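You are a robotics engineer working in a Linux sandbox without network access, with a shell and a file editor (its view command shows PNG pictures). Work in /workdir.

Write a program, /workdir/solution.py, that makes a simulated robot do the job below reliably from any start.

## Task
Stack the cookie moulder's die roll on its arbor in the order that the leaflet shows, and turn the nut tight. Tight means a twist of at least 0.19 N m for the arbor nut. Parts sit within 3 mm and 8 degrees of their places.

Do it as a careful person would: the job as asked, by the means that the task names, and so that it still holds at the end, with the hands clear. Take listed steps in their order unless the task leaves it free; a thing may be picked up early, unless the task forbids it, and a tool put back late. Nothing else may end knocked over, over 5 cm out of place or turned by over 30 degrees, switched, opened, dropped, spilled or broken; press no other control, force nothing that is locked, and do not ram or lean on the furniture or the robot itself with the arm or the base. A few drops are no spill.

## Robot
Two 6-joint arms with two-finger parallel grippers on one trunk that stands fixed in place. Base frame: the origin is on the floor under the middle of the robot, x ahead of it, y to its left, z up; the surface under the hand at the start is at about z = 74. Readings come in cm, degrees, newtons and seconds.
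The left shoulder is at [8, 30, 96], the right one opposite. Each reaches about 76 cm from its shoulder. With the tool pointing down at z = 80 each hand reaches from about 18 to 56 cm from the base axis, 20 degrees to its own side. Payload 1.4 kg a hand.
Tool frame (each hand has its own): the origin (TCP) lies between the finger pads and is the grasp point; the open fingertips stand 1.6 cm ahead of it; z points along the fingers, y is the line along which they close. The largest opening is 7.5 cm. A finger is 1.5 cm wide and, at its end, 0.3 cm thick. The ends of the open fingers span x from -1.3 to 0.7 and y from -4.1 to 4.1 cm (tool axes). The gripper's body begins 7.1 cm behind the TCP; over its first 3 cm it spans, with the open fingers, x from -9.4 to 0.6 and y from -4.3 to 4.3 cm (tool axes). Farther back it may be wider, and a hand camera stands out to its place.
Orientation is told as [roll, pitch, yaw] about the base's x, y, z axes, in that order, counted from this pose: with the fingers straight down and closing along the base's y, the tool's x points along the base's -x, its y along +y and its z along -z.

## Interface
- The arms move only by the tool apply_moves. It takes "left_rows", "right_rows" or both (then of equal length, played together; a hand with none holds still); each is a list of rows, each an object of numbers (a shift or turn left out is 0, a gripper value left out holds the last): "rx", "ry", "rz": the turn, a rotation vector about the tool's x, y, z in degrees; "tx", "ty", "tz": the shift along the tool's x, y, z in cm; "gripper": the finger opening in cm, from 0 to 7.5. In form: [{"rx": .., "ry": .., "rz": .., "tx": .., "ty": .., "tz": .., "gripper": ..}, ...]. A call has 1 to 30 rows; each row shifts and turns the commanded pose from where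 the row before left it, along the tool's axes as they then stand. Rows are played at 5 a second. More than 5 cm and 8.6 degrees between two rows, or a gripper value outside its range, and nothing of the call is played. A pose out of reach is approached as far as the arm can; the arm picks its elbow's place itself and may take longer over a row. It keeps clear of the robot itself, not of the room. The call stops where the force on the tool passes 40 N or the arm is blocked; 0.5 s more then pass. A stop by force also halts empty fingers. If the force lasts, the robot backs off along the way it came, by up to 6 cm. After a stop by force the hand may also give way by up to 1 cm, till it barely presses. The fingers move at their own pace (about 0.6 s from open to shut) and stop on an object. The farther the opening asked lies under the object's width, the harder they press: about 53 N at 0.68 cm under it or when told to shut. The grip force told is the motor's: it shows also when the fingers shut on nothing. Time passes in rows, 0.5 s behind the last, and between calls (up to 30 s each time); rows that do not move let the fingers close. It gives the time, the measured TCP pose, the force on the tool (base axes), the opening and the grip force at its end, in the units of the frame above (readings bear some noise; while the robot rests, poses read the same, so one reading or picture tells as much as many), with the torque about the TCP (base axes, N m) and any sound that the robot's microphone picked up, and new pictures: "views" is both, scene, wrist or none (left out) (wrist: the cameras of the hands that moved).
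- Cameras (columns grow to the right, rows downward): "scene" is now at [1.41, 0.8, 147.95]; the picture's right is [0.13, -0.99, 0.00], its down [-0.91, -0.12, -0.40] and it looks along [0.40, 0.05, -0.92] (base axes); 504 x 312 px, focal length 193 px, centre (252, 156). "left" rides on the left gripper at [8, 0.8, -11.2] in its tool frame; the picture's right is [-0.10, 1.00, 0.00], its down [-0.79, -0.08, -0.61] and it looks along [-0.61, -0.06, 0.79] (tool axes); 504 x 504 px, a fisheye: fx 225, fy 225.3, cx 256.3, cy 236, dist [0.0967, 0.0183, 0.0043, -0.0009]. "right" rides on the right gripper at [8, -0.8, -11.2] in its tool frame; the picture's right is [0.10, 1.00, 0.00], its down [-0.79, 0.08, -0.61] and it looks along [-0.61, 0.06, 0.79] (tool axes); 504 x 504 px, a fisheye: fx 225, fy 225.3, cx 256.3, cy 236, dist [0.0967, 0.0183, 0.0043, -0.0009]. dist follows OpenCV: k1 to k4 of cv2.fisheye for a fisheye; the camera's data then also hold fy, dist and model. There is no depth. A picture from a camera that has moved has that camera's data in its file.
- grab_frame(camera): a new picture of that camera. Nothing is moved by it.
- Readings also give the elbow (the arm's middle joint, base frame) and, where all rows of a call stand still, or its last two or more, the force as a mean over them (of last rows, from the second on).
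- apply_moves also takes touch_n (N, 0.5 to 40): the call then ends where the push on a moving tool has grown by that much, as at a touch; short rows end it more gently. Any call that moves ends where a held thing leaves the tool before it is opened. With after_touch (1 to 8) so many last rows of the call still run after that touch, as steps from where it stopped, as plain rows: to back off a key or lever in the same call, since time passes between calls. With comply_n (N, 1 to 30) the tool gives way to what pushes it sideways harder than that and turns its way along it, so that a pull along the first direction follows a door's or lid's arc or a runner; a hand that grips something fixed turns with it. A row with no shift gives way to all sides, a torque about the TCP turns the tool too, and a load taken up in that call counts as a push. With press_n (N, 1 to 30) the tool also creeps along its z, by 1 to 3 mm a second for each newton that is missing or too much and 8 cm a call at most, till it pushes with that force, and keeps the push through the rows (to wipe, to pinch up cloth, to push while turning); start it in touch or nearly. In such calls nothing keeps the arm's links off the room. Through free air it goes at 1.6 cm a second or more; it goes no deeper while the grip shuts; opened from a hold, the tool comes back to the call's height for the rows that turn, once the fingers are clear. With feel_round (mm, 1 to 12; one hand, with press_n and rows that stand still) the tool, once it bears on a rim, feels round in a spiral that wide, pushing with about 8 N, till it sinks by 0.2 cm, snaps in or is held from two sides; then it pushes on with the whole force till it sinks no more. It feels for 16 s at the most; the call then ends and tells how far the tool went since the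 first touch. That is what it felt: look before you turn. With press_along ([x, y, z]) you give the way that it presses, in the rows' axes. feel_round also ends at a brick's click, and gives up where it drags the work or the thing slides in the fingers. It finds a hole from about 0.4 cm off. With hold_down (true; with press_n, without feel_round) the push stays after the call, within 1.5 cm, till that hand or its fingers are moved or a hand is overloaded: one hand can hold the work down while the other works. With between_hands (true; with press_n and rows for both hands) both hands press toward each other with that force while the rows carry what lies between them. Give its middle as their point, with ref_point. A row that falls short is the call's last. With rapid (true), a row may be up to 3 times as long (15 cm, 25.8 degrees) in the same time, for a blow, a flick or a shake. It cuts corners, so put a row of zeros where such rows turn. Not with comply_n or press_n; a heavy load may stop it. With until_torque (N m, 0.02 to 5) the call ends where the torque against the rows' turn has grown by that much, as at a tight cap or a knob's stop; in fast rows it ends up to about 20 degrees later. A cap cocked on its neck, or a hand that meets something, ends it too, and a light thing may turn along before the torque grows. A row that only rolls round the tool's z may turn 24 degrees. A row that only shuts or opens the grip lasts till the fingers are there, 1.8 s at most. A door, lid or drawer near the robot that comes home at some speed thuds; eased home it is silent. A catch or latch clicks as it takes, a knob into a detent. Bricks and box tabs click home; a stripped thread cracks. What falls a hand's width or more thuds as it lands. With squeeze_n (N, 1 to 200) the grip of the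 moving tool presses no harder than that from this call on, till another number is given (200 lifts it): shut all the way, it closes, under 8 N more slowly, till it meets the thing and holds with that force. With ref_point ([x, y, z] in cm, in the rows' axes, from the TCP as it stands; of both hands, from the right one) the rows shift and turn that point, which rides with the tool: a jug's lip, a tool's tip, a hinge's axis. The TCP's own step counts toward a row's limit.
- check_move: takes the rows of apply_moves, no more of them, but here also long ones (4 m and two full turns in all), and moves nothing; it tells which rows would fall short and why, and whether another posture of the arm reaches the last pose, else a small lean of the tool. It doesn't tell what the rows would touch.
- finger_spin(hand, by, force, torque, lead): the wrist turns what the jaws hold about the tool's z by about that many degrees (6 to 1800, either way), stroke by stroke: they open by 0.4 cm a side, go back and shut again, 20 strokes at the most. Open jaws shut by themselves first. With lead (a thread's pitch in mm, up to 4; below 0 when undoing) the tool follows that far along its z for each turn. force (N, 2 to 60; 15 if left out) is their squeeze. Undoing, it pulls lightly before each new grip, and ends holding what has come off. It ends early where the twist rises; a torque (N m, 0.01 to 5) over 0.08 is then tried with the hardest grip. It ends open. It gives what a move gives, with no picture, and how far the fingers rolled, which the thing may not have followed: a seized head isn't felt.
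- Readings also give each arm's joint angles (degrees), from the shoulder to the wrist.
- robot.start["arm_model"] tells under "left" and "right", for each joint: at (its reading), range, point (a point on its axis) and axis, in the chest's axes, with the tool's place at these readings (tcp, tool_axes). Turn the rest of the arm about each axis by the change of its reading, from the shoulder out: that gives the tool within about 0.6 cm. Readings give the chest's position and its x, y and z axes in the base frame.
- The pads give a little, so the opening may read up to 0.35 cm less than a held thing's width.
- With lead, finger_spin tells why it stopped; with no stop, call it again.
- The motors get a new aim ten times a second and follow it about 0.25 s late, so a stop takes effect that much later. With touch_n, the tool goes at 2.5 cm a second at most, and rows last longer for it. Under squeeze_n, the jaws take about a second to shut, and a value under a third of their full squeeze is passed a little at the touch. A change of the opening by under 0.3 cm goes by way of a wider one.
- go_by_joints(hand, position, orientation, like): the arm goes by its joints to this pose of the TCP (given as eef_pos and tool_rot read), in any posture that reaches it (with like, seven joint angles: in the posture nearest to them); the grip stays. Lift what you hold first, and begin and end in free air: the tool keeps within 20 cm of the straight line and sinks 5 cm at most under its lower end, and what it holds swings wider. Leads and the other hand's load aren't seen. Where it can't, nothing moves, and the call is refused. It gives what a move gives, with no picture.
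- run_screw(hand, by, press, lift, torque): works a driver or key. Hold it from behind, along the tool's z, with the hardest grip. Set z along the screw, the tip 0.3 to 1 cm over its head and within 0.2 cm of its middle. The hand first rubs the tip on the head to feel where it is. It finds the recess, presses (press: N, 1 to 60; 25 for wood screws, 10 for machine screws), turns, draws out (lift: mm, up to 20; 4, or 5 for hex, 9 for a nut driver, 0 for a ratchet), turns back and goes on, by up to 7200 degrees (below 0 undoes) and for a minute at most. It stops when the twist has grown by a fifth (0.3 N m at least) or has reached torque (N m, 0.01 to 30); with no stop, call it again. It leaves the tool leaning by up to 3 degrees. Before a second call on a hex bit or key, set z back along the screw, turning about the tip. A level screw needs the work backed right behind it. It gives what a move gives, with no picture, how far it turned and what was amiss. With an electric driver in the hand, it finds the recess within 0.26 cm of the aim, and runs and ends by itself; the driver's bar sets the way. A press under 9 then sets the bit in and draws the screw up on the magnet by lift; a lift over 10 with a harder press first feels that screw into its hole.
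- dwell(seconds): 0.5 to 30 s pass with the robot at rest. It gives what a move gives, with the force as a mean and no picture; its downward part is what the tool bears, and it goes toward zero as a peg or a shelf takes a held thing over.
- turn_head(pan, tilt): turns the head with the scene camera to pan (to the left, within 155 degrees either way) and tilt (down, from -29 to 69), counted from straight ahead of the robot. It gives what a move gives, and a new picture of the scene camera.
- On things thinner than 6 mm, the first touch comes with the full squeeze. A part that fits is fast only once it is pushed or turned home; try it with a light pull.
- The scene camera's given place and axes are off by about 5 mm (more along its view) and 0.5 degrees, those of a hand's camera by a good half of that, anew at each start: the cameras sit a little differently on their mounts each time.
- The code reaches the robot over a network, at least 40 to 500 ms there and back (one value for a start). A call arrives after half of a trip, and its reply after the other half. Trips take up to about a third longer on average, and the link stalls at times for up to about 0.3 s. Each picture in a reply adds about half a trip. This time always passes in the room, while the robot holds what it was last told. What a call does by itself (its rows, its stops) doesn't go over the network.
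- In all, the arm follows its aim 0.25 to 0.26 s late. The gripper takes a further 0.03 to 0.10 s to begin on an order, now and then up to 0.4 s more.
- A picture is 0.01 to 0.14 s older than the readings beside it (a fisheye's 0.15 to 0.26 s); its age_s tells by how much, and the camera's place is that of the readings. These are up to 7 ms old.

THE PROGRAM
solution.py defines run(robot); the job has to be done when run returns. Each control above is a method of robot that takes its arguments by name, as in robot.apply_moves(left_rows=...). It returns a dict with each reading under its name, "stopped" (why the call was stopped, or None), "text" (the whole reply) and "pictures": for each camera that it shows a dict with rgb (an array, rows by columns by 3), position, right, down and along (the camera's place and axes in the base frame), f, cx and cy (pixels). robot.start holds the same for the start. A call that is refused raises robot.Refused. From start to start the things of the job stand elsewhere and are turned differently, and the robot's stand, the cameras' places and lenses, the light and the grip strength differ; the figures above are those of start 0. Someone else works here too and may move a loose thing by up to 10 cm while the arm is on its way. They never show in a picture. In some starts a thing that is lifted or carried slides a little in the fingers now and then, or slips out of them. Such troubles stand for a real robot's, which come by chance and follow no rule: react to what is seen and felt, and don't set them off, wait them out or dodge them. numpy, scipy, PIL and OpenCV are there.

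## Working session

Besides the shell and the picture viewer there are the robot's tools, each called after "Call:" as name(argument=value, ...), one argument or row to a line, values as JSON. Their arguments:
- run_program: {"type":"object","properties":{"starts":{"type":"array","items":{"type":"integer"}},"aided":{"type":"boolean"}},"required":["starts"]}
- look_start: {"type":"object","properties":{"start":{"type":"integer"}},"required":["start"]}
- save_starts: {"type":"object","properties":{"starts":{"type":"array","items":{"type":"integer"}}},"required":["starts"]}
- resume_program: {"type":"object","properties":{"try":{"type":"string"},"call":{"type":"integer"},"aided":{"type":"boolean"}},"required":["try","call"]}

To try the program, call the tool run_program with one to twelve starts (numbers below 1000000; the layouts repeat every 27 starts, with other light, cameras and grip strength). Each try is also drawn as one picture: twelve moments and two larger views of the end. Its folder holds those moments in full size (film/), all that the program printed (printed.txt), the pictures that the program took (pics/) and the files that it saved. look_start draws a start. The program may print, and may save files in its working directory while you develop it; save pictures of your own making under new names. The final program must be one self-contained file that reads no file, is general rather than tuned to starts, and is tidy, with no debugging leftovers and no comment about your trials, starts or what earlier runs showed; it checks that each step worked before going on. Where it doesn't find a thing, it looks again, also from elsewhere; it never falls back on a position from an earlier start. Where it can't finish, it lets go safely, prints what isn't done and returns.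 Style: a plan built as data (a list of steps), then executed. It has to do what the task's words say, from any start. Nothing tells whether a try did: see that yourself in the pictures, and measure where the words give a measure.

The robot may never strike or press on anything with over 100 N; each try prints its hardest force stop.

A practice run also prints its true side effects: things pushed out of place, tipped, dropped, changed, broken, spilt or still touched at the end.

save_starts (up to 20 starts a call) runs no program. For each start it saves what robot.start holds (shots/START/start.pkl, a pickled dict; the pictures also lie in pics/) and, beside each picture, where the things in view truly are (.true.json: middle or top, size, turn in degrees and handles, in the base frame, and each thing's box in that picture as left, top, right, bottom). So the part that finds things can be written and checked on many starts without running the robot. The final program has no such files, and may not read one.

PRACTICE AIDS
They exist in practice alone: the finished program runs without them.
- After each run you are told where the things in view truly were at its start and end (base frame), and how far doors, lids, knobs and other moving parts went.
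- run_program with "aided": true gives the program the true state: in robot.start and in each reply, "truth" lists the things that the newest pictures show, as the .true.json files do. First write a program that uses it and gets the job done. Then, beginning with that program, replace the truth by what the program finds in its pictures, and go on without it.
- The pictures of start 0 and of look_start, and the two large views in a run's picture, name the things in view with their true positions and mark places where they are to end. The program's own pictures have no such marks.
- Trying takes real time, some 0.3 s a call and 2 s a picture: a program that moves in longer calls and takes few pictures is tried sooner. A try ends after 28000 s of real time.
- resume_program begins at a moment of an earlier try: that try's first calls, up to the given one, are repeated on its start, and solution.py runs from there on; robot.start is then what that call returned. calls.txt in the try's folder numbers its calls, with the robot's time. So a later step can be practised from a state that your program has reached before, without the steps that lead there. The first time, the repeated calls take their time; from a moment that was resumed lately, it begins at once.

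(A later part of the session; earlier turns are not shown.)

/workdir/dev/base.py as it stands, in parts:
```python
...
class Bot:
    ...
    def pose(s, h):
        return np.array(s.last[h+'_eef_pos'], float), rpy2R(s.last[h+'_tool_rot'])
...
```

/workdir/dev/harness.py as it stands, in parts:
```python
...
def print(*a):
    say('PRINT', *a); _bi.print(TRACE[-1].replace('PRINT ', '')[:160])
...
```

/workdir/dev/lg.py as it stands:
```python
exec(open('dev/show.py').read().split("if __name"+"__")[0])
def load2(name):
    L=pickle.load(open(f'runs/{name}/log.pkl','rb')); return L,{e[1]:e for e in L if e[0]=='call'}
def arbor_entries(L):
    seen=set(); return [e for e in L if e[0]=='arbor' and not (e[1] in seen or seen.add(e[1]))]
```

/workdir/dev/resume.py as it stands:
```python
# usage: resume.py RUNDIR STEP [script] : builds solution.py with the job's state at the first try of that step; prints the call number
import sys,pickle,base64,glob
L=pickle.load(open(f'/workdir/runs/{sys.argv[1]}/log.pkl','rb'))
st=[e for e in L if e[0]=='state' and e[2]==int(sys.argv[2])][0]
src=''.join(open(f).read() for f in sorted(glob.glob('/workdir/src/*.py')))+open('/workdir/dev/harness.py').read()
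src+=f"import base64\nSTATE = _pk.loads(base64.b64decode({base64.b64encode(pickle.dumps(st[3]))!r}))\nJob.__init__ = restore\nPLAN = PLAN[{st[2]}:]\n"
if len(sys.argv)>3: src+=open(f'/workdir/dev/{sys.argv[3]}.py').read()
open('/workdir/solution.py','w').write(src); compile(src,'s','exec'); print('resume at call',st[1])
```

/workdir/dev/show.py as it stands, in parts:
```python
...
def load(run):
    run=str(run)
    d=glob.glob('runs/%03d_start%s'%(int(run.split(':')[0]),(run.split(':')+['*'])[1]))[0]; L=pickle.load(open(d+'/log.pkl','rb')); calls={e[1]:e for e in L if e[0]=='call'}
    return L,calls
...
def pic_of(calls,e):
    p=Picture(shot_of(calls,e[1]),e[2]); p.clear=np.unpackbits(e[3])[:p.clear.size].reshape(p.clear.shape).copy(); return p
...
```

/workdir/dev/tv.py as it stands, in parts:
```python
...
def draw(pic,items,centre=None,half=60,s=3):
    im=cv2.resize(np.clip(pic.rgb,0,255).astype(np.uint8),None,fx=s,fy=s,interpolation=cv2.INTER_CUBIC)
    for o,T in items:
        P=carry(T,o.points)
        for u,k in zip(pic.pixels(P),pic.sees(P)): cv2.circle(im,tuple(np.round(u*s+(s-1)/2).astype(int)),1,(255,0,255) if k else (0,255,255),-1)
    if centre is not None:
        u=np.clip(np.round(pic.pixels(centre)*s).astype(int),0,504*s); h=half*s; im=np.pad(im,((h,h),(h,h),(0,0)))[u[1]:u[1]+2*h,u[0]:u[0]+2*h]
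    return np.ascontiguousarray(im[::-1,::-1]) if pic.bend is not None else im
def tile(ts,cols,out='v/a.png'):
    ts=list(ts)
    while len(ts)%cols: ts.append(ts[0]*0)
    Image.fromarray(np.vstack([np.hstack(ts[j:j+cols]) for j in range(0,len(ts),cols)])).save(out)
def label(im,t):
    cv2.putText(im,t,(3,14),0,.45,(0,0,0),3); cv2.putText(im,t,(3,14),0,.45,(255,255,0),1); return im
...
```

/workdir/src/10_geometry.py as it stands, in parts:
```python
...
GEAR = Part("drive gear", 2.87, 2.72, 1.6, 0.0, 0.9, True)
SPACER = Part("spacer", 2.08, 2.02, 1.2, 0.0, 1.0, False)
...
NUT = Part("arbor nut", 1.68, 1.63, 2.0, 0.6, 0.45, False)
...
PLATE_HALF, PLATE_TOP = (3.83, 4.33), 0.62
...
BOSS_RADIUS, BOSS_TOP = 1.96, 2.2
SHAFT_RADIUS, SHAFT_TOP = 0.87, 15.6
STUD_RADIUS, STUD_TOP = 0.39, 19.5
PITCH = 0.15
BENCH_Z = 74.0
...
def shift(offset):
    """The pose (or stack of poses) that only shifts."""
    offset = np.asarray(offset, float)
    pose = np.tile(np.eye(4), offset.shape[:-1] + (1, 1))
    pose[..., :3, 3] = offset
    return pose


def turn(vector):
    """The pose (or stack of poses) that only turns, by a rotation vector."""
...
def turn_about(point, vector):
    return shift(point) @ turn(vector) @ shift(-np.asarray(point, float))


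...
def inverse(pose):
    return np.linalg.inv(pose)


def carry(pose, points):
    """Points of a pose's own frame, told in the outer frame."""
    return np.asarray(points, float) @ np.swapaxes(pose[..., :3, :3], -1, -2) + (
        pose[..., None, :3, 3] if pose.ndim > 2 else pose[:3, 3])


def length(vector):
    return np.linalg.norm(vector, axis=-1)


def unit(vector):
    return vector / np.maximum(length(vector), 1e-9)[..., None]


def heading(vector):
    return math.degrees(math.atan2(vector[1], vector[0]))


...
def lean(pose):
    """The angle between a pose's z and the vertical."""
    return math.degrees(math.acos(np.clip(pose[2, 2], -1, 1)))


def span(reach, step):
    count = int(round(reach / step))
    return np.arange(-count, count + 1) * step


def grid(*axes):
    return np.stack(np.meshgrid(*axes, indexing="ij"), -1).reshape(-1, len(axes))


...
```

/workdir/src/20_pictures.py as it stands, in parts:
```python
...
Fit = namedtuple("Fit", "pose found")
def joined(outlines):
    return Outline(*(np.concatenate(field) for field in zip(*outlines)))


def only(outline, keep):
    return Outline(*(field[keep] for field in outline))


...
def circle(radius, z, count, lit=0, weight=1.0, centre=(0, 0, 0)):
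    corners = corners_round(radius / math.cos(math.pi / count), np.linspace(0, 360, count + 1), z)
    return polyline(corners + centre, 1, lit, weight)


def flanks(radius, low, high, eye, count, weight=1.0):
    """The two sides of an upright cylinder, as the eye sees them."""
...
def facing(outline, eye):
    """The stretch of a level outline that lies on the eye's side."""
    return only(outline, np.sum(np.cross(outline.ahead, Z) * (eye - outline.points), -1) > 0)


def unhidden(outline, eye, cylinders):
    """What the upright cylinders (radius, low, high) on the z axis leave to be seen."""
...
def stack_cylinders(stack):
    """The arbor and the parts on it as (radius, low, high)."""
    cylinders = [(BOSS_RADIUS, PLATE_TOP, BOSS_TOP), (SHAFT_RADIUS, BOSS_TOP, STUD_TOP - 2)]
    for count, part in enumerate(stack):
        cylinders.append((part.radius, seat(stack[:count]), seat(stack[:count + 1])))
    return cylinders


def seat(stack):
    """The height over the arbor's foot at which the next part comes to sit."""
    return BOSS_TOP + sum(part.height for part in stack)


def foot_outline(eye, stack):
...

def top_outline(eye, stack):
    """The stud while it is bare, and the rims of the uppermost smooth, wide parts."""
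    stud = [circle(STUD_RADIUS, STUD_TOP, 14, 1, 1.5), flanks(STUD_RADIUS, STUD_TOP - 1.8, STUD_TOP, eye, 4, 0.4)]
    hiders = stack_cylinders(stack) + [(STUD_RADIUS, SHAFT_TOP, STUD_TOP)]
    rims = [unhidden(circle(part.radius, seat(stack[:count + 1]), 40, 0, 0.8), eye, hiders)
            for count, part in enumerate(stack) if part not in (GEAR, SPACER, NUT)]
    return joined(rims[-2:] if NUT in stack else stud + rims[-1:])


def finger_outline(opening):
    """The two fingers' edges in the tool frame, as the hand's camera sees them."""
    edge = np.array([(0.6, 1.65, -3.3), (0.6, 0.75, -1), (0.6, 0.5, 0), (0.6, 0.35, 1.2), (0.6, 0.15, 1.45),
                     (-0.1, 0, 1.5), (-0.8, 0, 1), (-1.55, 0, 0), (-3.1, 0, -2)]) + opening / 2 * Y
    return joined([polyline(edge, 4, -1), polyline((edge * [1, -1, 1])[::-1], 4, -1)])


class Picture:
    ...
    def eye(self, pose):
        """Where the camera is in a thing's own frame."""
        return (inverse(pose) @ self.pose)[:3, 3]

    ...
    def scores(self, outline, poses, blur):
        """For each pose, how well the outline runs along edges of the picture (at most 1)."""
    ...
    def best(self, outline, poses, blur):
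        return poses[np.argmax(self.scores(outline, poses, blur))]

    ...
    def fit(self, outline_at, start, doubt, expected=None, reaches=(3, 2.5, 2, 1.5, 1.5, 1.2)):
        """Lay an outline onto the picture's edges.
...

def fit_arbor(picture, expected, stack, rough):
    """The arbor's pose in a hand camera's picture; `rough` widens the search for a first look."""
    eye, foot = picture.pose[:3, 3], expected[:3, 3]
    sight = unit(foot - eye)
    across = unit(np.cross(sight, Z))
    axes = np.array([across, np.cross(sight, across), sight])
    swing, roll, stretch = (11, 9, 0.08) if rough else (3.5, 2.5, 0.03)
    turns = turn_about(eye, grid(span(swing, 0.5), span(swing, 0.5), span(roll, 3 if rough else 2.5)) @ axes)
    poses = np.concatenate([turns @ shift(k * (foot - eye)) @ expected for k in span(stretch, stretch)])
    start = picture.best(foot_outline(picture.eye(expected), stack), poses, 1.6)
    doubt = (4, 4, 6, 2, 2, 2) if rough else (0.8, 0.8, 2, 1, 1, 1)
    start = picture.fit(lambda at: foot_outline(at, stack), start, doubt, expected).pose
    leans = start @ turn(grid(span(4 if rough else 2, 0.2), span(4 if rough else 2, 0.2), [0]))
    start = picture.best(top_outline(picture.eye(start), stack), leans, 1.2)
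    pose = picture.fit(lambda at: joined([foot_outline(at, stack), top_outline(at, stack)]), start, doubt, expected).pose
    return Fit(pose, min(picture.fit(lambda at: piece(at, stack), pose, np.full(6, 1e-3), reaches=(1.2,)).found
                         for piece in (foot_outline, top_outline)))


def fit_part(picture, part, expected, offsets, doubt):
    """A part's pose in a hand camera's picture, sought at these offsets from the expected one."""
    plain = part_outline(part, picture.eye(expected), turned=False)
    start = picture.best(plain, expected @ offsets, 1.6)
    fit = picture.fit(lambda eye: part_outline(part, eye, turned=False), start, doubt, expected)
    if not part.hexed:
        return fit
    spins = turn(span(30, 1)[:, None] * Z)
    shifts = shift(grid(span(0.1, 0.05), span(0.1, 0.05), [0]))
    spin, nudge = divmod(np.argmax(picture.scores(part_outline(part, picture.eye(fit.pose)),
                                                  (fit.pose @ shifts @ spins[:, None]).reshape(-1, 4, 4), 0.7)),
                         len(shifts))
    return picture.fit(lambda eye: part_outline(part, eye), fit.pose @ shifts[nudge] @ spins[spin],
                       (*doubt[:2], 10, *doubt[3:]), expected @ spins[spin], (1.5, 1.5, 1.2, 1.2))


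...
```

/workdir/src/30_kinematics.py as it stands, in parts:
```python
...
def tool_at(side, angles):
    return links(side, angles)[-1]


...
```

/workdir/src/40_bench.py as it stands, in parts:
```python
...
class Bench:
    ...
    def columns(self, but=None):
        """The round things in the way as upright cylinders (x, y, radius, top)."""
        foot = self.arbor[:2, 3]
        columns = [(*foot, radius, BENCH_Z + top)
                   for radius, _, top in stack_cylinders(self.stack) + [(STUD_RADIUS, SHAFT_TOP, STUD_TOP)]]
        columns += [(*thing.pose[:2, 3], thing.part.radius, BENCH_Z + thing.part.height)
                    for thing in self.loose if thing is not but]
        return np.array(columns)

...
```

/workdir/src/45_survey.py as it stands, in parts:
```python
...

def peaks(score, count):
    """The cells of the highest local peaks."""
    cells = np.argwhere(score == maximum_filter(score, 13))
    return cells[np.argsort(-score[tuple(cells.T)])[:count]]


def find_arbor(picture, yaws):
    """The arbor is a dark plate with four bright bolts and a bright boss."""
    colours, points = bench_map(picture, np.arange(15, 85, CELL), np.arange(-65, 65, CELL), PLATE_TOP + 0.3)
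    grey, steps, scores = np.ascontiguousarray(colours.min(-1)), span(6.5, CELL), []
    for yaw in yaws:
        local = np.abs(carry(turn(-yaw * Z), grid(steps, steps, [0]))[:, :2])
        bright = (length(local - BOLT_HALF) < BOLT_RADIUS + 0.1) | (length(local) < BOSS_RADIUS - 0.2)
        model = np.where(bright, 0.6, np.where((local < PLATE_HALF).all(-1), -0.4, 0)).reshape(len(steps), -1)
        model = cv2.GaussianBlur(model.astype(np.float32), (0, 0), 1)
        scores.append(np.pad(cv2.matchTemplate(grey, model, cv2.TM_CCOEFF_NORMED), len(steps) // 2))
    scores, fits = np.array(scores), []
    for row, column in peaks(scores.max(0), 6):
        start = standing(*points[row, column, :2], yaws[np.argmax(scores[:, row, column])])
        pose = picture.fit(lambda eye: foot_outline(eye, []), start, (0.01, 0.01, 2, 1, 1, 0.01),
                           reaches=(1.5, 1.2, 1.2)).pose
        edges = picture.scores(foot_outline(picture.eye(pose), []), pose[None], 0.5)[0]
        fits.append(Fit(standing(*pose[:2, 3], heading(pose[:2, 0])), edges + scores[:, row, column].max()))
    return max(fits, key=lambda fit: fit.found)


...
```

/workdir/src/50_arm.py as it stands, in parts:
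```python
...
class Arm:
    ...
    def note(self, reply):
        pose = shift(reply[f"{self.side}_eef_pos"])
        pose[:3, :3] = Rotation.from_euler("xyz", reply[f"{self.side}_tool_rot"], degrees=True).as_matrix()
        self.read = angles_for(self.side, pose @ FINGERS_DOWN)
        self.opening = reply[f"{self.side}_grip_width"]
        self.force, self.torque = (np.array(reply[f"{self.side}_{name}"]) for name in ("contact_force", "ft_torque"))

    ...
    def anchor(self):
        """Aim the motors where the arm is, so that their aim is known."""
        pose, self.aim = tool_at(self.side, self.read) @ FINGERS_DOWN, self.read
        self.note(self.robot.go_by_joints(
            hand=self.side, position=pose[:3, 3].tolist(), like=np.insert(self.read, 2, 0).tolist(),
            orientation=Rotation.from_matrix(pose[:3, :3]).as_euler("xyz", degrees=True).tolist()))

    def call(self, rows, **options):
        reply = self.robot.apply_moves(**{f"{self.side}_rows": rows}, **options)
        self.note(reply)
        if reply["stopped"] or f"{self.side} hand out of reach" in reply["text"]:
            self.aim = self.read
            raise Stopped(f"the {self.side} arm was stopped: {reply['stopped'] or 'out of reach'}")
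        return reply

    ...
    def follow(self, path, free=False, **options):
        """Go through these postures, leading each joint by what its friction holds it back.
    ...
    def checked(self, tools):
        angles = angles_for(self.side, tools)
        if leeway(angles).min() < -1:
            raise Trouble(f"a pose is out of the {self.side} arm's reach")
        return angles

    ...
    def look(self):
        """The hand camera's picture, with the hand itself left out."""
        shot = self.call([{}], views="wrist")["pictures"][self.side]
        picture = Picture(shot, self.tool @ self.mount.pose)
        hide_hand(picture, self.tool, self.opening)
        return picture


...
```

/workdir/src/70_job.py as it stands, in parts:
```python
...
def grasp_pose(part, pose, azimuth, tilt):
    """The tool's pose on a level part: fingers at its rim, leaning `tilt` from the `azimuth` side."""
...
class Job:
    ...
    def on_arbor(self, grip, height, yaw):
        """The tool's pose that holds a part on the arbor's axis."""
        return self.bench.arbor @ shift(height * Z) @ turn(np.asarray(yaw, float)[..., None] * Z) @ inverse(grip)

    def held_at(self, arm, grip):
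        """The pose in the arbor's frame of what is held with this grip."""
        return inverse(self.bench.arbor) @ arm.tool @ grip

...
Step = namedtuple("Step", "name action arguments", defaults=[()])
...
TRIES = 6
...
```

```bash
cd /workdir && cat > dev/t17.py <<'E'
exec(open('dev/lg.py').read())
L,calls=load2('012_start0')
for e in L:
    if e[0]=='aim' and 44<=e[1]<=60:
        _,n,side,rows,aim,before,read,off=e
        J=np.array(calls[n][4][side+'_joint angles'])[[0,1,3,4,5,6]]
        print(n,rows,list(calls[n][3]),'moved',(read-before).round(1),'aim-read',(aim-read).round(2),'J-read',(J-read).round(1))
print(calls[53][4]['text'])
E
python3 dev/t17.py
```

```text
44 1 [] moved [-0.4 -0.2  0.2 -0.  -0.  -0.1] aim-read [-0.39 -0.4   0.3  -0.65  0.21 -0.16] J-read [ 0.  0. -0. -0.  0. -0.]
45 29 [] moved [ 71.   48.4 -14.1 -22.   -3.6   1.6] aim-read [ 0.43  0.83 -0.61  0.76 -0.46  0.36] J-read [ 0.  -0.   0.1 -0.1  0.   0. ]
46 6 [] moved [  0.3  19.6 -22.6   2.8   0.    0.3] aim-read [ 0.09  0.87 -0.75  1.09 -0.47  0.04] J-read [-0.  -0.  -0.   0.   0.1  0. ]
47 1 ['views'] moved [-0.   0.  -0.1  0.1 -0.  -0. ] aim-read [ 0.14  0.75 -0.61  0.89 -0.44  0.16] J-read [-0. -0.  0. -0. -0.  0.]
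48 3 [] moved [ 0.2  5.4 -0.3 -4.6  0.1 -0. ] aim-read [ 0.3   0.82 -0.63 -0.92 -0.41  0.17] J-read [ 0.   0.1 -0.2  0.1  0.   0. ]
49 1 ['views'] moved [ 0. -0. -0.  0.  0.  0.] aim-read [ 0.27  0.72 -0.54 -0.91 -0.4   0.16] J-read [ 0.   0.1 -0.1  0.1  0.   0. ]
50 4 [] moved [-0.1  4.7 -3.2 -1.4  0.   0. ] aim-read [ 0.42  0.41 -0.18 -0.96 -0.4   0.19] J-read [ 0.   0.1 -0.1  0.1 -0.1  0. ]
51 1 [] moved [ 0.1  0.2 -0.2 -0.   0.   0. ] aim-read [ 0.27  0.21  1.02 -1.1  -0.41  0.15] J-read [-0.  -0.   0.2 -0.2  0.  -0. ]
52 1 [] moved [-0.  -0.1  0.3 -0.4 -0.1 -0. ] aim-read [ 0.29 -0.8   1.29 -1.21 -0.32  0.17] J-read [-0.  -0.   0.  -0.   0.1  0. ]
53 1 ['squeeze_n'] moved [-0.   0.1 -0.1  0.1 -0.  -0. ] aim-read [ 0.31 -0.9   1.42 -1.35 -0.31  0.18] J-read [-0.  -0.   0.2 -0.1  0.   0. ]
54 7 [] moved [-0.1 -8.4  3.2  6.9 -0.1 -0.1] aim-read [ 0.36 -1.99  0.3   0.51 -0.19  0.28] J-read [ 0. -0.  0. -0.  0.  0.]
55 14 [] moved [-17.5 -16.6 -10.1  27.1  -0.1  -2.5] aim-read [-0.18 -2.41  1.3  -1.39 -0.69 -0.17] J-read [-0. -0.  0.  0.  0. -0.]
56 1 ['views'] moved [-0.  -0.  -0.   0.   0.   0.1] aim-read [-0.17 -1.91  1.12 -1.24 -0.62 -0.32] J-read [-0. -0.  0.  0.  0.  0.]
57 3 [] moved [-0.  -1.9  8.1 -7.2 -0.1  0.3] aim-read [-0.14 -1.46  0.67 -1.09 -0.5   0.32] J-read [ 0.  -0.1  0.2 -0.1  0.   0.1]
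58 1 [] moved [ 0.  -0.   0.1 -0.1  0.   0. ] aim-read [-0.17 -1.42  1.06 -1.41 -0.51  0.33] J-read [ 0.  -0.   0.1 -0.1  0.   0. ]
59 1 [] moved [-0.  -0.8  0.7 -0.9 -0.3  0.1] aim-read [-0.17 -1.3   0.7  -1.08 -0.46  0.24] J-read [ 0.   0.  -0.1 -0.  -0.  -0. ]
60 4 [] moved [-0.1  0.1  3.9 -3.9  0.2 -0.4] aim-read [-0.11  0.62  0.36 -0.69  0.37 -0.15] J-read [-0.  -0.  -0.1  0.1  0.  -0. ]
t: 101.3
left_eef_pos: [26.98, 44.65, 103.84]
left_tool_rot: [-0.1, -30.0, 35.7]
left_contact_force: [0.0, -0.5, 0.2]
left_mean force: [0.01, 0.08, 0.0]
left_ft_torque: [-0.01, -0.02, 0.03]
left_grip_width: 7.51
left_finger_force: 0.0
left_joint angles: [-34.9, -20.1, 0.0, 109.9, 60.2, 90.3, 0.7]
left_elbow: [0.2, 25.89, 120.79]
right_eef_pos: [45.66, 1.36, 75.65]
right_tool_rot: [4.2, -17.6, 34.1]
right_contact_force: [0.5, 0.1, 0.0]
right_mean force: [0.51, -0.04, 0.42]
right_ft_torque: [-0.01, 0.0, -0.02]
right_grip_width: 4.07
right_finger_force: 35.9
right_joint angles: [37.0, 57.8, 0.0, 70.0, 34.5, 86.7, 2.8]
right_elbow: [25.39, -15.38, 110.08]
right joints allow a turn about the tool's z of: [120.0, -120.0]
chest position: [-0.0, 0.0, 96.0]
chest axes: [[1.0, 0.0, 0.0], [0.0, 1.0, 0.0], [0.0, 0.0, 1.0]]
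head pan, tilt: [0.1, 62.1]
```

```bash
cd /workdir && cat > dev/x5.py <<'E'
def experiment(job):
    arm = job.arms[1]; arm.note(job.robot.start); arm.offset = np.array(OFFSET); arm.anchor()
    grip = inverse(grasp_pose(NUT, np.eye(4), 0, TILT)); h = seat(job.bench.stack[:-1])
    def state(tag):
        r = arm.call([{}, {}, {}], views='wrist')
        nut = [t for t in r.get('truth', []) if 'nut' in t['name']]
        print(tag, 'yaw %.1f' % heading(job.held_at(arm, grip)[:2, 0]), 'T', arm.torque, 'w', arm.opening, [(t['centre'][2], t.get('turn', t.get('yaw'))) for t in nut])
        return nut
    print(state('start'))
    yaw = heading(job.held_at(arm, grip)[:2, 0])
    def go(n, step, **k):
        nonlocal yaw
        try: arm.follow(arm.checked(job.on_arbor(grip, h, yaw - step * np.arange(1, n + 1))), **k); s = ''
        except Stopped: s = 'STOP'
        yaw -= n * step
        if s: yaw = heading(job.held_at(arm, grip)[:2, 0]); arm.anchor()
        print('   go', n, step, s, 'T', arm.torque)
    go(2, 2); arm.grip(0, squeeze_n=35); state('shut')
    for i in range(3): go(2, 7.5); state('15')
    for i in range(5): go(1, 1.5); state('1.5')
    go(6, 7.5, until_torque=0.25); state('ut')
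    arm.grip(4.86); go(-0 + 10, -7.5); go(2, 2); arm.grip(0, squeeze_n=60); state('shut60')
    go(6, 2, until_torque=0.25); state('ut slow')
    for i in range(4): go(2, 3); state('6')
    arm.grip(4.86); state('open')
PLAN = [Step('x', experiment)]; TRIES = 1
E
python3 - <<'E'
import pickle,sys
sys.argv=['x']
exec(open('/workdir/dev/lg.py').read())
exec(open('src/50_arm.py').read()+open('src/70_job.py').read())
L,calls=load2('012_start0'); a={e[1]:e for e in L if e[0]=='aim'}
off=a[356][7]; T=tool_at('right',a[356][6]+off); print(off,180-lean(T))
s=open('dev/x5.py').read(); open('dev/x5.py','w').write(f"OFFSET={off.tolist()}; TILT={round((180-lean(T))/5)*5}\n"+s)
print(json.load(open('shots/0/pics/000_scene.true.json'))['things'][0])
E
python3 dev/resume.py 012_start0 13 x5; sed -n '354,360p' runs/012_start0/calls.txt | cut -c1-150
```

```text
[ 2.84 -2.95  3.28 -2.92  3.84 -2.53] 34.93070725351819
{'name': 'drive gear', 'centre': [38.3, -2.3, 74.8], 'size': [5.7, 5.8, 1.6], 'yaw': -16.0, 'tilt': 0, 'foot_top_z': [74.0, 75.6], 'box': [264, 142, 278, 155]}
resume at call 318
354 752.1 s apply_moves
355 758.7 s apply_moves
356 764.2 s apply_moves
357 771.6 s apply_moves
358 777.1 s apply_moves
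359 785.6 s apply_moves
360 786.7 s apply_moves
```

Call:
resume_program(
  try="012_start0",
  call=364,
  aided=true,
)

```text
start 0: the program ran to its end; ended at 852 s after 41 calls; force stops 0; side effects: none; picture: runs/013_start0/film.png
truly, at the start (base frame, cm): drive gear middle [38.3, -2.3, 74.8], turned -16.0 degrees; spacer middle [34.6, -32.6, 74.6], turned 158.0 degrees; blue die ring middle [31.3, 9.9, 75.5], turned -172.0 degrees; spacer middle [32.6, -13.4, 74.6], turned -168.0 degrees; white die ring middle [43.3, 12.1, 75.5], turned 67.0 degrees; spacer middle [46.1, 2.3, 74.6], turned -102.0 degrees; green die ring middle [54.1, 7.7, 75.5], turned 57.0 degrees; end collar middle [27.5, -4.9, 74.7], turned -168.0 degrees; arbor nut middle [56.8, -15.3, 75.0], turned -145.0 degrees; cocoa cookie middle [38.6, 28.2, 75.8], turned -169.0 degrees; jam cookie middle [38.5, 35.2, 75.8], turned 31.0 degrees; cocoa cookie middle [45.2, 28.3, 75.8], turned 31.0 degrees; cocoa cookie middle [31.9, 28.1, 75.8], turned -147.0 degrees; jam cookie middle [45.2, 35.4, 75.8], turned -73.0 degrees; cookie board middle [45.0, 28.2, 74.5], turned -90.0 degrees; cocoa cookie middle [31.9, 35.1, 75.8], turned 87.0 degrees
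truly, at the end (base frame, cm): drive gear middle [47.0, -14.0, 77.0], turned -30.0 degrees; spacer middle [47.0, -14.0, 86.8], turned -175.0 degrees; blue die ring middle [47.0, -14.0, 80.5], turned 149.0 degrees; spacer middle [47.0, -14.1, 82.6], turned -178.0 degrees; white die ring middle [47.0, -14.0, 84.7], turned 31.0 degrees; spacer middle [47.0, -13.9, 78.4], turned -114.0 degrees; green die ring middle [47.0, -14.0, 88.9], turned 30.0 degrees; end collar middle [47.0, -14.1, 91.1], turned 162.0 degrees; arbor nut middle [47.0, -14.0, 92.9], turned 157.0 degrees; leaflet middle [71.2, -16.7, 87.3], turned -89.0 degrees; stop pin middle [51.0, 43.2, 84.8], turned 180.0 degrees; cocoa cookie middle [31.9, 35.1, 75.8], turned 87.0 degrees; jam cookie middle [38.5, 35.2, 75.8], turned 31.0 degrees; cocoa cookie middle [31.9, 28.1, 75.8], turned -147.0 degrees; cocoa cookie middle [38.6, 28.2, 75.8], turned -169.0 degrees; jam cookie middle [45.2, 35.4, 75.8], turned -73.0 degrees
#2 799s start yaw 97.6 T [-0.01 -0.01  0.02] w 4.84 [(92.9, 170.0)]
#2 799s [{'name': 'arbor nut', 'centre': [47.0, -14.0, 92.9], 'size': [3.4, 3.4, 2.0], 'yaw': 170.0, 'tilt': 0, 'foot_top_z': [91.9, 93.9]}]
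#3 800s    go 2 2  T [ 0.06 -0.04  0.03]
#5 803s shut yaw 93.8 T [-0.01  0.27  0.18] w 3.28 [(92.9, 170.0)]
#6 804s    go 2 7.50  T [-0.13  0.04  0.47]
#7 806s 15 yaw 80.4 T [0.05 0.14 0.37] w 3.28 [(92.9, 157.0)]
#8 807s    go 2 7.50  T [0.08 0.07 0.37]
#9 809s 15 yaw 65.5 T [0.15 0.16 0.36] w 3.31 [(92.9, 157.0)]
#10 810s    go 2 7.50  T [0.15 0.12 0.56]
#11 812s 15 yaw 51.2 T [0.14 0.19 0.48] w 3.26 [(92.9, 157.0)]
#12 813s    go 1 1.50  T [0.02 0.1  0.62]
#13 814s 1.5 yaw 50.6 T [0.11 0.13 0.59] w 3.24 [(92.9, 157.0)]
#14 815s    go 1 1.50  T [-0.01 -0.14  0.56]
#15 816s 1.5 yaw 48.7 T [-0.03 -0.01  0.55] w 3.28 [(92.9, 157.0)]
#16 818s    go 1 1.50  T [ 0.21 -0.05  0.5 ]
#17 819s 1.5 yaw 47.3 T [0.18 0.01 0.63] w 3.28 [(92.9, 157.0)]
#18 820s    go 1 1.50  T [ 0.07 -0.07  0.63]
#19 821s 1.5 yaw 45.7 T [0.1  0.   0.57] w 3.29 [(92.9, 157.0)]
#20 822s    go 1 1.50  T [-0.04  0.17  0.53]
#21 824s 1.5 yaw 44.0 T [0.08 0.22 0.5 ] w 3.29 [(92.9, 157.0)]
#22 826s    go 6 7.50  T [0.23 0.03 0.2 ]
#23 827s ut yaw -3.5 T [ 0.23 -0.06  0.22] w 3.28 [(92.9, 157.0)]
#25 832s    go 10 -7.50  T [-0.06 -0.07 -0.09]
#26 833s    go 2 2  T [0.03 0.11 0.08]
#28 835s shut60 yaw 67.2 T [0.13 0.32 0.2 ] w 3.31 [(92.9, 157.0)]
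#30 838s    go 6 2 STOP T [ 0.02  0.16 -0.02]
#31 839s ut slow yaw 65.3 T [ 0.    0.06 -0.02] w 3.31 [(92.9, 158.0)]
#32 840s    go 2 3  T [0.04 0.08 0.32]
#33 842s 6 yaw 60.9 T [0.04 0.25 0.3 ] w 3.29 [(92.9, 157.0)]
#34 843s    go 2 3  T [0.01 0.07 0.27]
#35 844s 6 yaw 54.7 T [0.06 0.1  0.22] w 3.24 [(92.9, 157.0)]
#36 845s    go 2 3  T [0.06 0.11 0.81]
#37 847s 6 yaw 51.5 T [0.03 0.17 0.76] w 3.22 [(92.9, 157.0)]
#38 848s    go 2 3  T [0.   0.18 0.86]
#39 849s 6 yaw 45.6 T [-0.02  0.13  0.76] w 3.28 [(92.9, 157.0)]
#41 852s open yaw 42.2 T [0.02 0.06 0.1 ] w 4.88 [(92.9, 157.0)]
#41 852s The die roll is stacked and its nut is tight.
```

```bash
cd /workdir && cp -r src /tmp/src_012 && python3 - <<'E'
import re
p='src/10_geometry.py'; s=open(p).read()
s=s.replace("""SHAFT_RADIUS, SHAFT_TOP = 0.87, 15.6
STUD_RADIUS, STUD_TOP = 0.39, 19.5""","""SHAFT_RADIUS, SHAFT_TOP = 0.87, 15.85
NECK_RADIUS, NECK_TOP = 0.74, 17.1
STUD_RADIUS, STUD_FOOT, STUD_TOP = 0.39, 17.55, 19.5""")
open(p,'w').write(s)
p='src/20_pictures.py'; s=open(p).read()
a=s.index('def top_outline'); b=s.index('def finger_outline')
s=s[:a]+'''def top_outline(eye, stack):
    """What is still bare of stud, neck and shaft, and the rims of the uppermost smooth, wide parts."""
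    hiders = stack_cylinders(stack)
    rims = [unhidden(circle(part.radius, seat(stack[:count + 1]), 40, 0, 0.6), eye, hiders)
            for count, part in enumerate(stack) if part not in (GEAR, SPACER, NUT)]
    if NUT in stack:
        return joined(rims[-2:])
    bare = joined([circle(STUD_RADIUS - 0.02, STUD_TOP, 14, 0, 1.2), flanks(STUD_RADIUS + 0.02, STUD_FOOT, STUD_TOP, eye, 6),
                   facing(circle(STUD_RADIUS + 0.1, STUD_FOOT, 16), eye), facing(circle(NECK_RADIUS, NECK_TOP, 20), eye),
                   flanks(NECK_RADIUS, SHAFT_TOP, NECK_TOP, eye, 3), facing(circle(SHAFT_RADIUS, SHAFT_TOP, 16, 0, 0.6), eye),
                   flanks(SHAFT_RADIUS, SHAFT_TOP - 6, SHAFT_TOP, eye, 8, 0.7)])
    return joined([only(bare, bare.points[:, 2] > seat(stack) + 0.3)] + rims[-1:])


'''+s[b:]
s=s.replace("cylinders = [(BOSS_RADIUS, PLATE_TOP, BOSS_TOP), (SHAFT_RADIUS, BOSS_TOP, STUD_TOP - 2)]","cylinders = [(BOSS_RADIUS, PLATE_TOP, BOSS_TOP), (SHAFT_RADIUS, BOSS_TOP, STUD_FOOT), (STUD_RADIUS, STUD_FOOT, STUD_TOP)]")
open(p,'w').write(s)
p='src/40_bench.py'; s=open(p).read()
s=s.replace("""        columns = [(*foot, radius, BENCH_Z + top)
                   for radius, _, top in stack_cylinders(self.stack) + [(STUD_RADIUS, SHAFT_TOP, STUD_TOP)]]""","""        columns = [(*foot, radius, BENCH_Z + top) for radius, _, top in stack_cylinders(self.stack)]""")
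open(p,'w').write(s)
E
cat > dev/t18.py <<'E'
exec(open('dev/lg.py').read())
tiles=[]
for name in sys.argv[1:]:
    L,calls=load2(name); out=[]
    for e in arbor_entries(L):
        p=pic_of(calls,e); st=[PARTS[k] for k in e[4]]; r=[fit_arbor(p,e[5],st,k) for k in (False,True)]
        f=r[0] if r[0].found>0.5 else r[1]; T=f.pose; tip=lambda T:carry(T,STUD_TOP*Z)
        d=length(tip(T)-tip(e[6][0])); out.append('%d/%d %.2f>%.2f|%.2f d%.2f r%.2f'%(e[1],len(st),e[6][1],r[0].found,r[1].found,d,length(tip(r[0].pose)-tip(r[1].pose))))
        if d>0.2 or f.found<0.65: eye=p.eye(T); tiles.append(label(draw(p,[(top_outline(eye,st),T)],carry(T,[0,0,17]),36,3),name[9:]+':%d %.2f'%(e[1],f.found)))
    print(name,'; '.join(out))
tile(tiles[:24],6)
E
python3 dev/t18.py 012_start0 012_start5 012_start6 012_start24
```

```text
012_start0 10/0 0.96>0.83|0.81 d0.10 r0.08; 22/0 0.45>0.89|0.88 d0.43 r0.01; 27/0 0.94>0.77|0.75 d0.07 r0.01; 41/1 0.84>0.77|0.79 d0.10 r0.00; 56/1 0.81>0.79|0.79 d0.09 r0.01; 68/2 0.84>0.77|0.77 d0.09 r0.00; 98/2 0.46>0.66|0.59 d0.69 r0.08; 120/2 0.93>0.75|0.74 d0.06 r0.02; 122/2 0.95>0.81|0.83 d0.04 r0.00; 137/3 0.87>0.80|0.80 d0.05 r0.00; 149/3 0.94>0.87|0.87 d0.07 r0.00; 163/4 0.85>0.79|0.79 d0.04 r0.01; 173/4 0.68>0.67|0.67 d0.10 r0.01; 175/4 0.78>0.68|0.72 d0.11 r0.02; 189/5 0.90>0.75|0.75 d0.03 r0.01; 217/5 0.92>0.85|0.86 d0.03 r0.01; 231/6 0.88>0.78|0.76 d0.05 r0.01; 243/6 0.88>0.75|0.72 d0.03 r0.01; 245/6 0.95>0.71|0.71 d0.02 r0.00; 256/7 0.92>0.84|0.87 d0.03 r0.01; 266/7 0.87>0.88|0.90 d0.08 r0.00; 268/7 0.90>0.85|0.87 d0.08 r0.00; 270/7 0.83>0.83|0.81 d0.14 r0.02; 279/8 0.84>0.71|0.73 d0.07 r0.02; 291/8 0.83>0.70|0.70 d0.02 r0.01; 303/8 0.83>0.47|0.47 d1.17 r0.44; 305/8 0.76>0.78|0.78 d0.02 r0.01; 318/9 0.78>0.72|0.74 d0.03 r0.02; 320/9 0.74>0.74|0.57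 d0.02 r1.16; 323/9 0.76>0.76|0.76 d0.01 r0.00; 377/9 0.72>0.72|0.52 d0.01 r0.97
012_start5 11/0 0.90>0.15|0.89 d0.02 r2.16; 35/0 0.86>0.74|0.69 d0.09 r0.04; 47/0 0.00>0.58|0.51 d0.17 r0.01; 53/0 0.00>0.50|0.50 d0.30 r0.02; 55/0 0.00>0.52|0.50 d0.40 r0.03; 101/0 0.85>0.65|0.75 d0.01 r0.51; 103/0 0.73>0.75|0.75 d0.07 r0.05; 106/0 0.81>0.85|0.85 d0.03 r0.01; 111/0 0.90>0.79|0.78 d0.07 r0.01; 113/0 0.89>0.86|0.87 d0.04 r0.04; 116/0 0.63>0.72|0.79 d0.16 r0.03
012_start6 11/0 0.86>0.81|0.85 d0.21 r0.26; 35/0 0.88>0.73|0.73 d0.03 r0.04; 64/0 0.87>0.82|0.82 d0.08 r0.00; 80/1 0.91>0.80|0.74 d0.07 r0.01; 92/1 0.00>0.61|0.63 d0.14 r0.02; 94/1 0.00>0.61|0.58 d0.30 r0.09
012_start24 10/0 0.93>0.80|0.82 d0.04 r0.04; 21/0 0.48>0.58|0.58 d0.25 r0.04; 26/0 0.45>0.56|0.56 d0.27 r0.07; 28/0 0.52>0.56|0.58 d0.37 r0.02; 61/0 0.00>0.63|0.62 d0.44 r0.02; 66/0 0.00>0.62|0.60 d0.44 r0.02; 68/0 0.59>0.53|0.51 d0.37 r0.01
```

View /workdir/v/a.png

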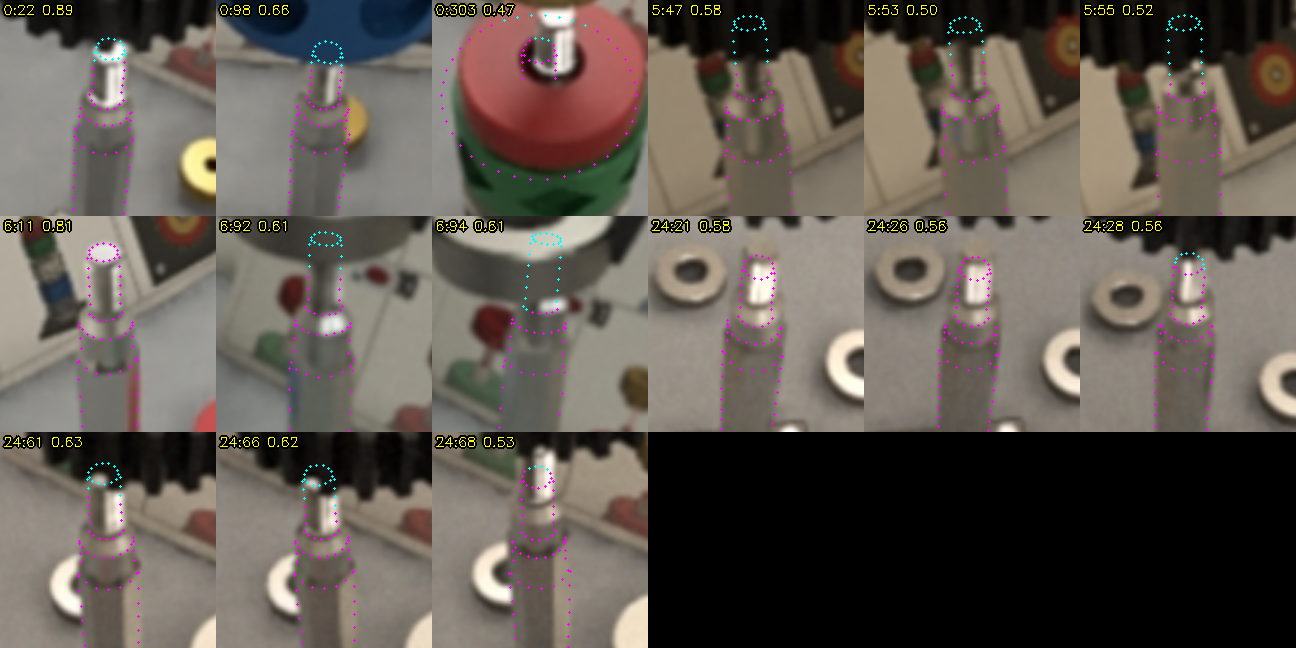

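```bash
cd /workdir && cat > dev/t19.py <<'E'
exec(open('dev/lg.py').read())
for name,ns in (('012_start24',(10,21,26,68)),('012_start0',(303,305,320,377)),('012_start5',(101,))):
    L,calls=load2(name)
    for e in arbor_entries(L):
        if e[1] not in ns: continue
        p=pic_of(calls,e); st=[PARTS[k] for k in e[4]]; E=e[5]
        eye, foot = p.pose[:3, 3], E[:3, 3]; sight = unit(foot - eye); across = unit(np.cross(sight, Z)); axes = np.array([across, np.cross(sight, across), sight])
        turns = turn_about(eye, grid(span(3.5, 0.5), span(3.5, 0.5), span(2.5, 2.5)) @ axes)
        poses = np.concatenate([turns @ shift(k * (foot - eye)) @ E for k in span(.03, .03)])
        S=p.best(foot_outline(p.eye(E), st), poses, 1.6); F=p.fit(lambda at: foot_outline(at, st), S, (0.8, 0.8, 2, 1, 1, 1), E); S=F.pose
        tip=lambda T:carry(T,STUD_TOP*Z); fw=np.cross(Z,across); fw*=np.sign(fw@sight); loc=lambda d:np.array([d@across,d@fw,d[2]]).round(2)
        print(name[9:],e[1],'eye',p.eye(E).round(0),'foot',F.found.round(2),len(foot_outline(p.eye(S),st).points),'d foot',loc(S[:3,3]-foot),'d tip',loc(tip(S)-tip(E)))
        g=span(6,.2); P=S@turn(grid(g,g,[0]))
        for blur in (1.2,0.7):
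            sc=p.scores(top_outline(p.eye(S),st),P,blur).reshape(len(g),-1); c=np.argwhere(sc==maximum_filter(sc,3)); c=c[np.argsort(-sc[tuple(c.T)])[:3]]
            print('    ',blur,*['%.2f %s'%(sc[a,b],loc(tip(P[a*len(g)+b])-tip(E))[:2]) for a,b in c])
E
python3 dev/t19.py
```

```text
24 10 eye [ -8. -10.  32.] foot 0.95 66 d foot [0.39 0.59 0.2 ] d tip [0.36 0.51 0.2 ]
     1.2 0.59 [0.49 0.27] 0.42 [ 0.5  -0.46] 0.38 [ 0.52 -0.99]
     0.7 0.59 [0.54 0.31] 0.41 [ 0.55 -0.41] 0.37 [0.73 0.93]
24 21 eye [ -3. -11.  33.] foot 0.93 92 d foot [-0.02 -0.3  -0.04] d tip [-0.03 -0.23 -0.04]
     1.2 0.46 [ 0.13 -0.96] 0.43 [ 0.16 -1.37] 0.40 [ 0.17 -0.18]
     0.7 0.43 [ 0.13 -0.96] 0.39 [ 0.11 -0.26] 0.38 [ 0.11 -1.45]
24 26 eye [ -3. -12.  33.] foot 0.92 92 d foot [-0.02 -0.33 -0.05] d tip [-0.08 -0.24 -0.05]
     1.2 0.45 [ 0.15 -1.02] 0.43 [ 0.11 -1.17] 0.42 [ 0.14 -1.3 ]
     0.7 0.42 [ 0.14 -0.96] 0.39 [ 0.06 -0.28] 0.38 [ 0.11 -1.17]
24 68 eye [-10.  -6.  33.] foot 0.97 87 d foot [-0.14  0.01  0.24] d tip [-0.37  0.33  0.23]
     1.2 0.28 [-1.48 -1.3 ] 0.28 [-0.5  -0.06] 0.26 [-0.61  1.16]
     0.7 0.27 [-0.47  0.  ] 0.26 [-0.64  1.1 ] 0.24 [-1.42 -1.33]
0 303 eye [-11.  -5.  32.] foot 0.85 58 d foot [0.13 0.   0.37] d tip [ 0.17 -0.07  0.37]
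     1.2 0.34 [ 0.07 -0.99] 0.34 [-0.01 -1.18] 0.34 [-0.39 -1.38]
     0.7 0.32 [ 0.12 -1.23] 0.32 [ 0.05 -1.05] 0.31 [ 0.02 -1.63]
0 305 eye [-10.  -4.  33.] foot 0.92 58 d foot [0.02 0.01 0.16] d tip [ 0.1  -0.03  0.16]
     1.2 0.51 [ 0.03 -0.  ] 0.42 [ 0.05 -0.67] 0.40 [-0.25 -0.7 ]
     0.7 0.49 [ 0.03 -0.  ] 0.38 [ 0.03 -0.74] 0.37 [-0.3  -0.82]
0 320 eye [-12.  -5.  32.] foot 0.87 58 d foot [-0.05 -0.04  0.08] d tip [-0.11 -0.12  0.08]
     1.2 0.53 [ 0.   -1.27] 0.51 [-0.02 -0.08] 0.48 [-0.02 -0.97]
     0.7 0.52 [-0.11 -0.12] 0.48 [ 0.   -1.27] 0.46 [-0.07 -1.09]
0 377 eye [-12.  -5.  32.] foot 0.93 58 d foot [ 0.16 -0.05  0.39] d tip [ 0.13 -0.12  0.39]
     1.2 0.50 [-0.05 -0.04] 0.48 [-0.   -0.95] 0.48 [ 0.02 -1.25]
     0.7 0.51 [-0.05 -0.04] 0.46 [-0.   -0.95] 0.44 [ 0.13 -1.  ]
5 101 eye [-12.   8.  30.] foot 0.86 69 d foot [ 0.18 -0.02  0.16] d tip [0.26 0.07 0.16]
     1.2 0.42 [0.62 1.08] 0.36 [-0.95 -1.29] 0.36 [-1.04 -0.69]
     0.7 0.44 [0.62 1.08] 0.36 [-0.95 -1.29] 0.34 [-1.23 -0.07]
```

```bash
cd /workdir && python3 - <<'E'
p='src/20_pictures.py'; s=open(p).read()
a=s.index('def fit_arbor'); b=s.index('def fit_part')
s=s[:a]+'''def peaks(score, count, width=13):
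    """The cells of the highest local peaks."""
    cells = np.argwhere(score == maximum_filter(score, width))
    return cells[np.argsort(-score[tuple(cells.T)])[:count]]


def fit_arbor(picture, expected, stack, rough):
    """The arbor's pose in a hand camera's picture, first by its foot; `rough` widens the search for a first look."""
    eye, foot = picture.pose[:3, 3], expected[:3, 3]
    sight = unit(foot - eye)
    across = unit(np.cross(sight, Z))
    axes = np.array([across, np.cross(sight, across), sight])
    swing, roll, stretch, slant = (11, 9, 0.08, 6) if rough else (3.5, 2.5, 0.03, 2)
    turns = turn_about(eye, grid(span(swing, 0.5), span(swing, 0.5), span(roll, 3 if rough else 2.5)) @ axes)
    poses = np.concatenate([turns @ shift(k * (foot - eye)) @ expected for k in span(stretch, stretch)])
    start = picture.best(foot_outline(picture.eye(expected), stack), poses, 1.6)
    doubt = (4, 4, 6, 2, 2, 2) if rough else (0.8, 0.8, 2, 1, 1, 1)
    start = picture.fit(lambda at: foot_outline(at, stack), start, doubt, expected).pose
    steps = span(1.5 * slant, 0.2)
    leans = grid(steps, steps, [0])
    unlikely = (0.1 * (length(leans) / slant) ** 2).reshape(len(steps), -1)
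    scores = picture.scores(top_outline(picture.eye(start), stack), start @ turn(leans), 0.9).reshape(unlikely.shape)
    fits = []
    for row, column in peaks(scores - unlikely, 4, 3):
        pose = picture.fit(lambda at: joined([foot_outline(at, stack), top_outline(at, stack)]),
                           start @ turn([steps[row], steps[column], 0]), doubt, expected, (2, 1.5, 1.2, 1.2)).pose
        found = [picture.fit(lambda at: piece(at, stack), pose, np.full(6, 1e-3), reaches=(1.2,)).found
                 for piece in (foot_outline, top_outline)]
        fits.append((found[1] + scores[row, column] - 2 * unlikely[row, column], Fit(pose, min(found))))
    return max(fits, key=lambda fit: fit[0])[1]


'''+s[b:]
open(p,'w').write(s)
p='src/45_survey.py'; s=open(p).read()
a=s.index('def peaks'); b=s.index('def find_arbor'); s=s[:a]+s[b:]
open(p,'w').write(s)
E
sed -i 's/if d>0.2 or f.found<0.65/if d>0.2 or f.found<0.6/' dev/t18.py; time python3 dev/t18.py 012_start0 012_start5 012_start6 012_start24
```

```text
012_start0 10/0 0.96>0.85|0.80 d0.11 r0.08; 22/0 0.45>0.89|0.89 d0.43 r0.01; 27/0 0.94>0.77|0.79 d0.08 r0.01; 41/1 0.84>0.78|0.79 d0.10 r0.01; 56/1 0.81>0.77|0.77 d0.09 r0.00; 68/2 0.84>0.77|0.77 d0.09 r0.01; 98/2 0.46>0.61|0.60 d0.64 r0.04; 120/2 0.93>0.74|0.74 d0.06 r0.00; 122/2 0.95>0.79|0.81 d0.04 r0.00; 137/3 0.87>0.79|0.80 d0.06 r0.02; 149/3 0.94>0.88|0.85 d0.07 r0.01; 163/4 0.85>0.80|0.80 d0.05 r0.01; 173/4 0.68>0.67|0.66 d0.10 r0.03; 175/4 0.78>0.76|0.80 d0.08 r0.01; 189/5 0.90>0.75|0.75 d0.03 r0.01; 217/5 0.92>0.85|0.86 d0.02 r0.01; 231/6 0.88>0.77|0.76 d0.06 r0.01; 243/6 0.88>0.84|0.76 d0.13 r0.09; 245/6 0.95>0.69|0.69 d0.02 r0.00; 256/7 0.92>0.86|0.87 d0.03 r0.02; 266/7 0.87>0.91|0.91 d0.08 r0.00; 268/7 0.90>0.87|0.87 d0.08 r0.00; 270/7 0.83>0.83|0.80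 d0.14 r0.00; 279/8 0.84>0.71|0.74 d0.09 r0.03; 291/8 0.83>0.70|0.70 d0.01 r0.01; 303/8 0.83>0.70|0.48 d0.09 r0.74; 305/8 0.76>0.78|0.76 d0.03 r0.01; 318/9 0.78>0.72|0.74 d0.02 r0.07; 320/9 0.74>0.74|0.76 d0.03 r0.02; 323/9 0.76>0.76|0.76 d0.01 r0.00; 377/9 0.72>0.72|0.72 d0.02 r0.01
012_start5 11/0 0.90>0.16|0.87 d0.02 r2.29; 35/0 0.86>0.72|0.68 d0.06 r0.03; 47/0 0.00>0.62|0.62 d0.16 r0.01; 53/0 0.00>0.56|0.59 d0.29 r0.10; 55/0 0.00>0.52|0.60 d0.40 r1.24; 101/0 0.85>0.49|0.76 d0.51 r0.77; 103/0 0.73>0.69|0.71 d0.07 r0.03; 106/0 0.81>0.85|0.83 d0.02 r0.01; 111/0 0.90>0.84|0.85 d0.07 r0.02; 113/0 0.89>0.86|0.87 d0.03 r0.09; 116/0 0.63>0.71|0.79 d0.16 r0.04
012_start6 11/0 0.86>0.79|0.84 d0.22 r0.26; 35/0 0.88>0.72|0.73 d0.03 r0.05; 64/0 0.87>0.82|0.81 d0.08 r0.01; 80/1 0.91>0.79|0.79 d0.06 r0.03; 92/1 0.00>0.61|0.67 d0.15 r0.10; 94/1 0.00>0.61|0.72 d0.30 r0.93
012_start24 10/0 0.93>0.77|0.79 d0.05 r0.03; 21/0 0.48>0.59|0.59 d0.78 r0.01; 26/0 0.45>0.56|0.58 d0.72 r0.00; 28/0 0.52>0.69|0.75 d0.77 r0.09; 61/0 0.00>0.59|0.59 d0.44 r0.02; 66/0 0.00>0.62|0.62 d0.44 r0.02; 68/0 0.59>0.53|0.57 d0.38 r1.09
real	2m48.666s
user	1m56.132s
sys	0m3.900s
```

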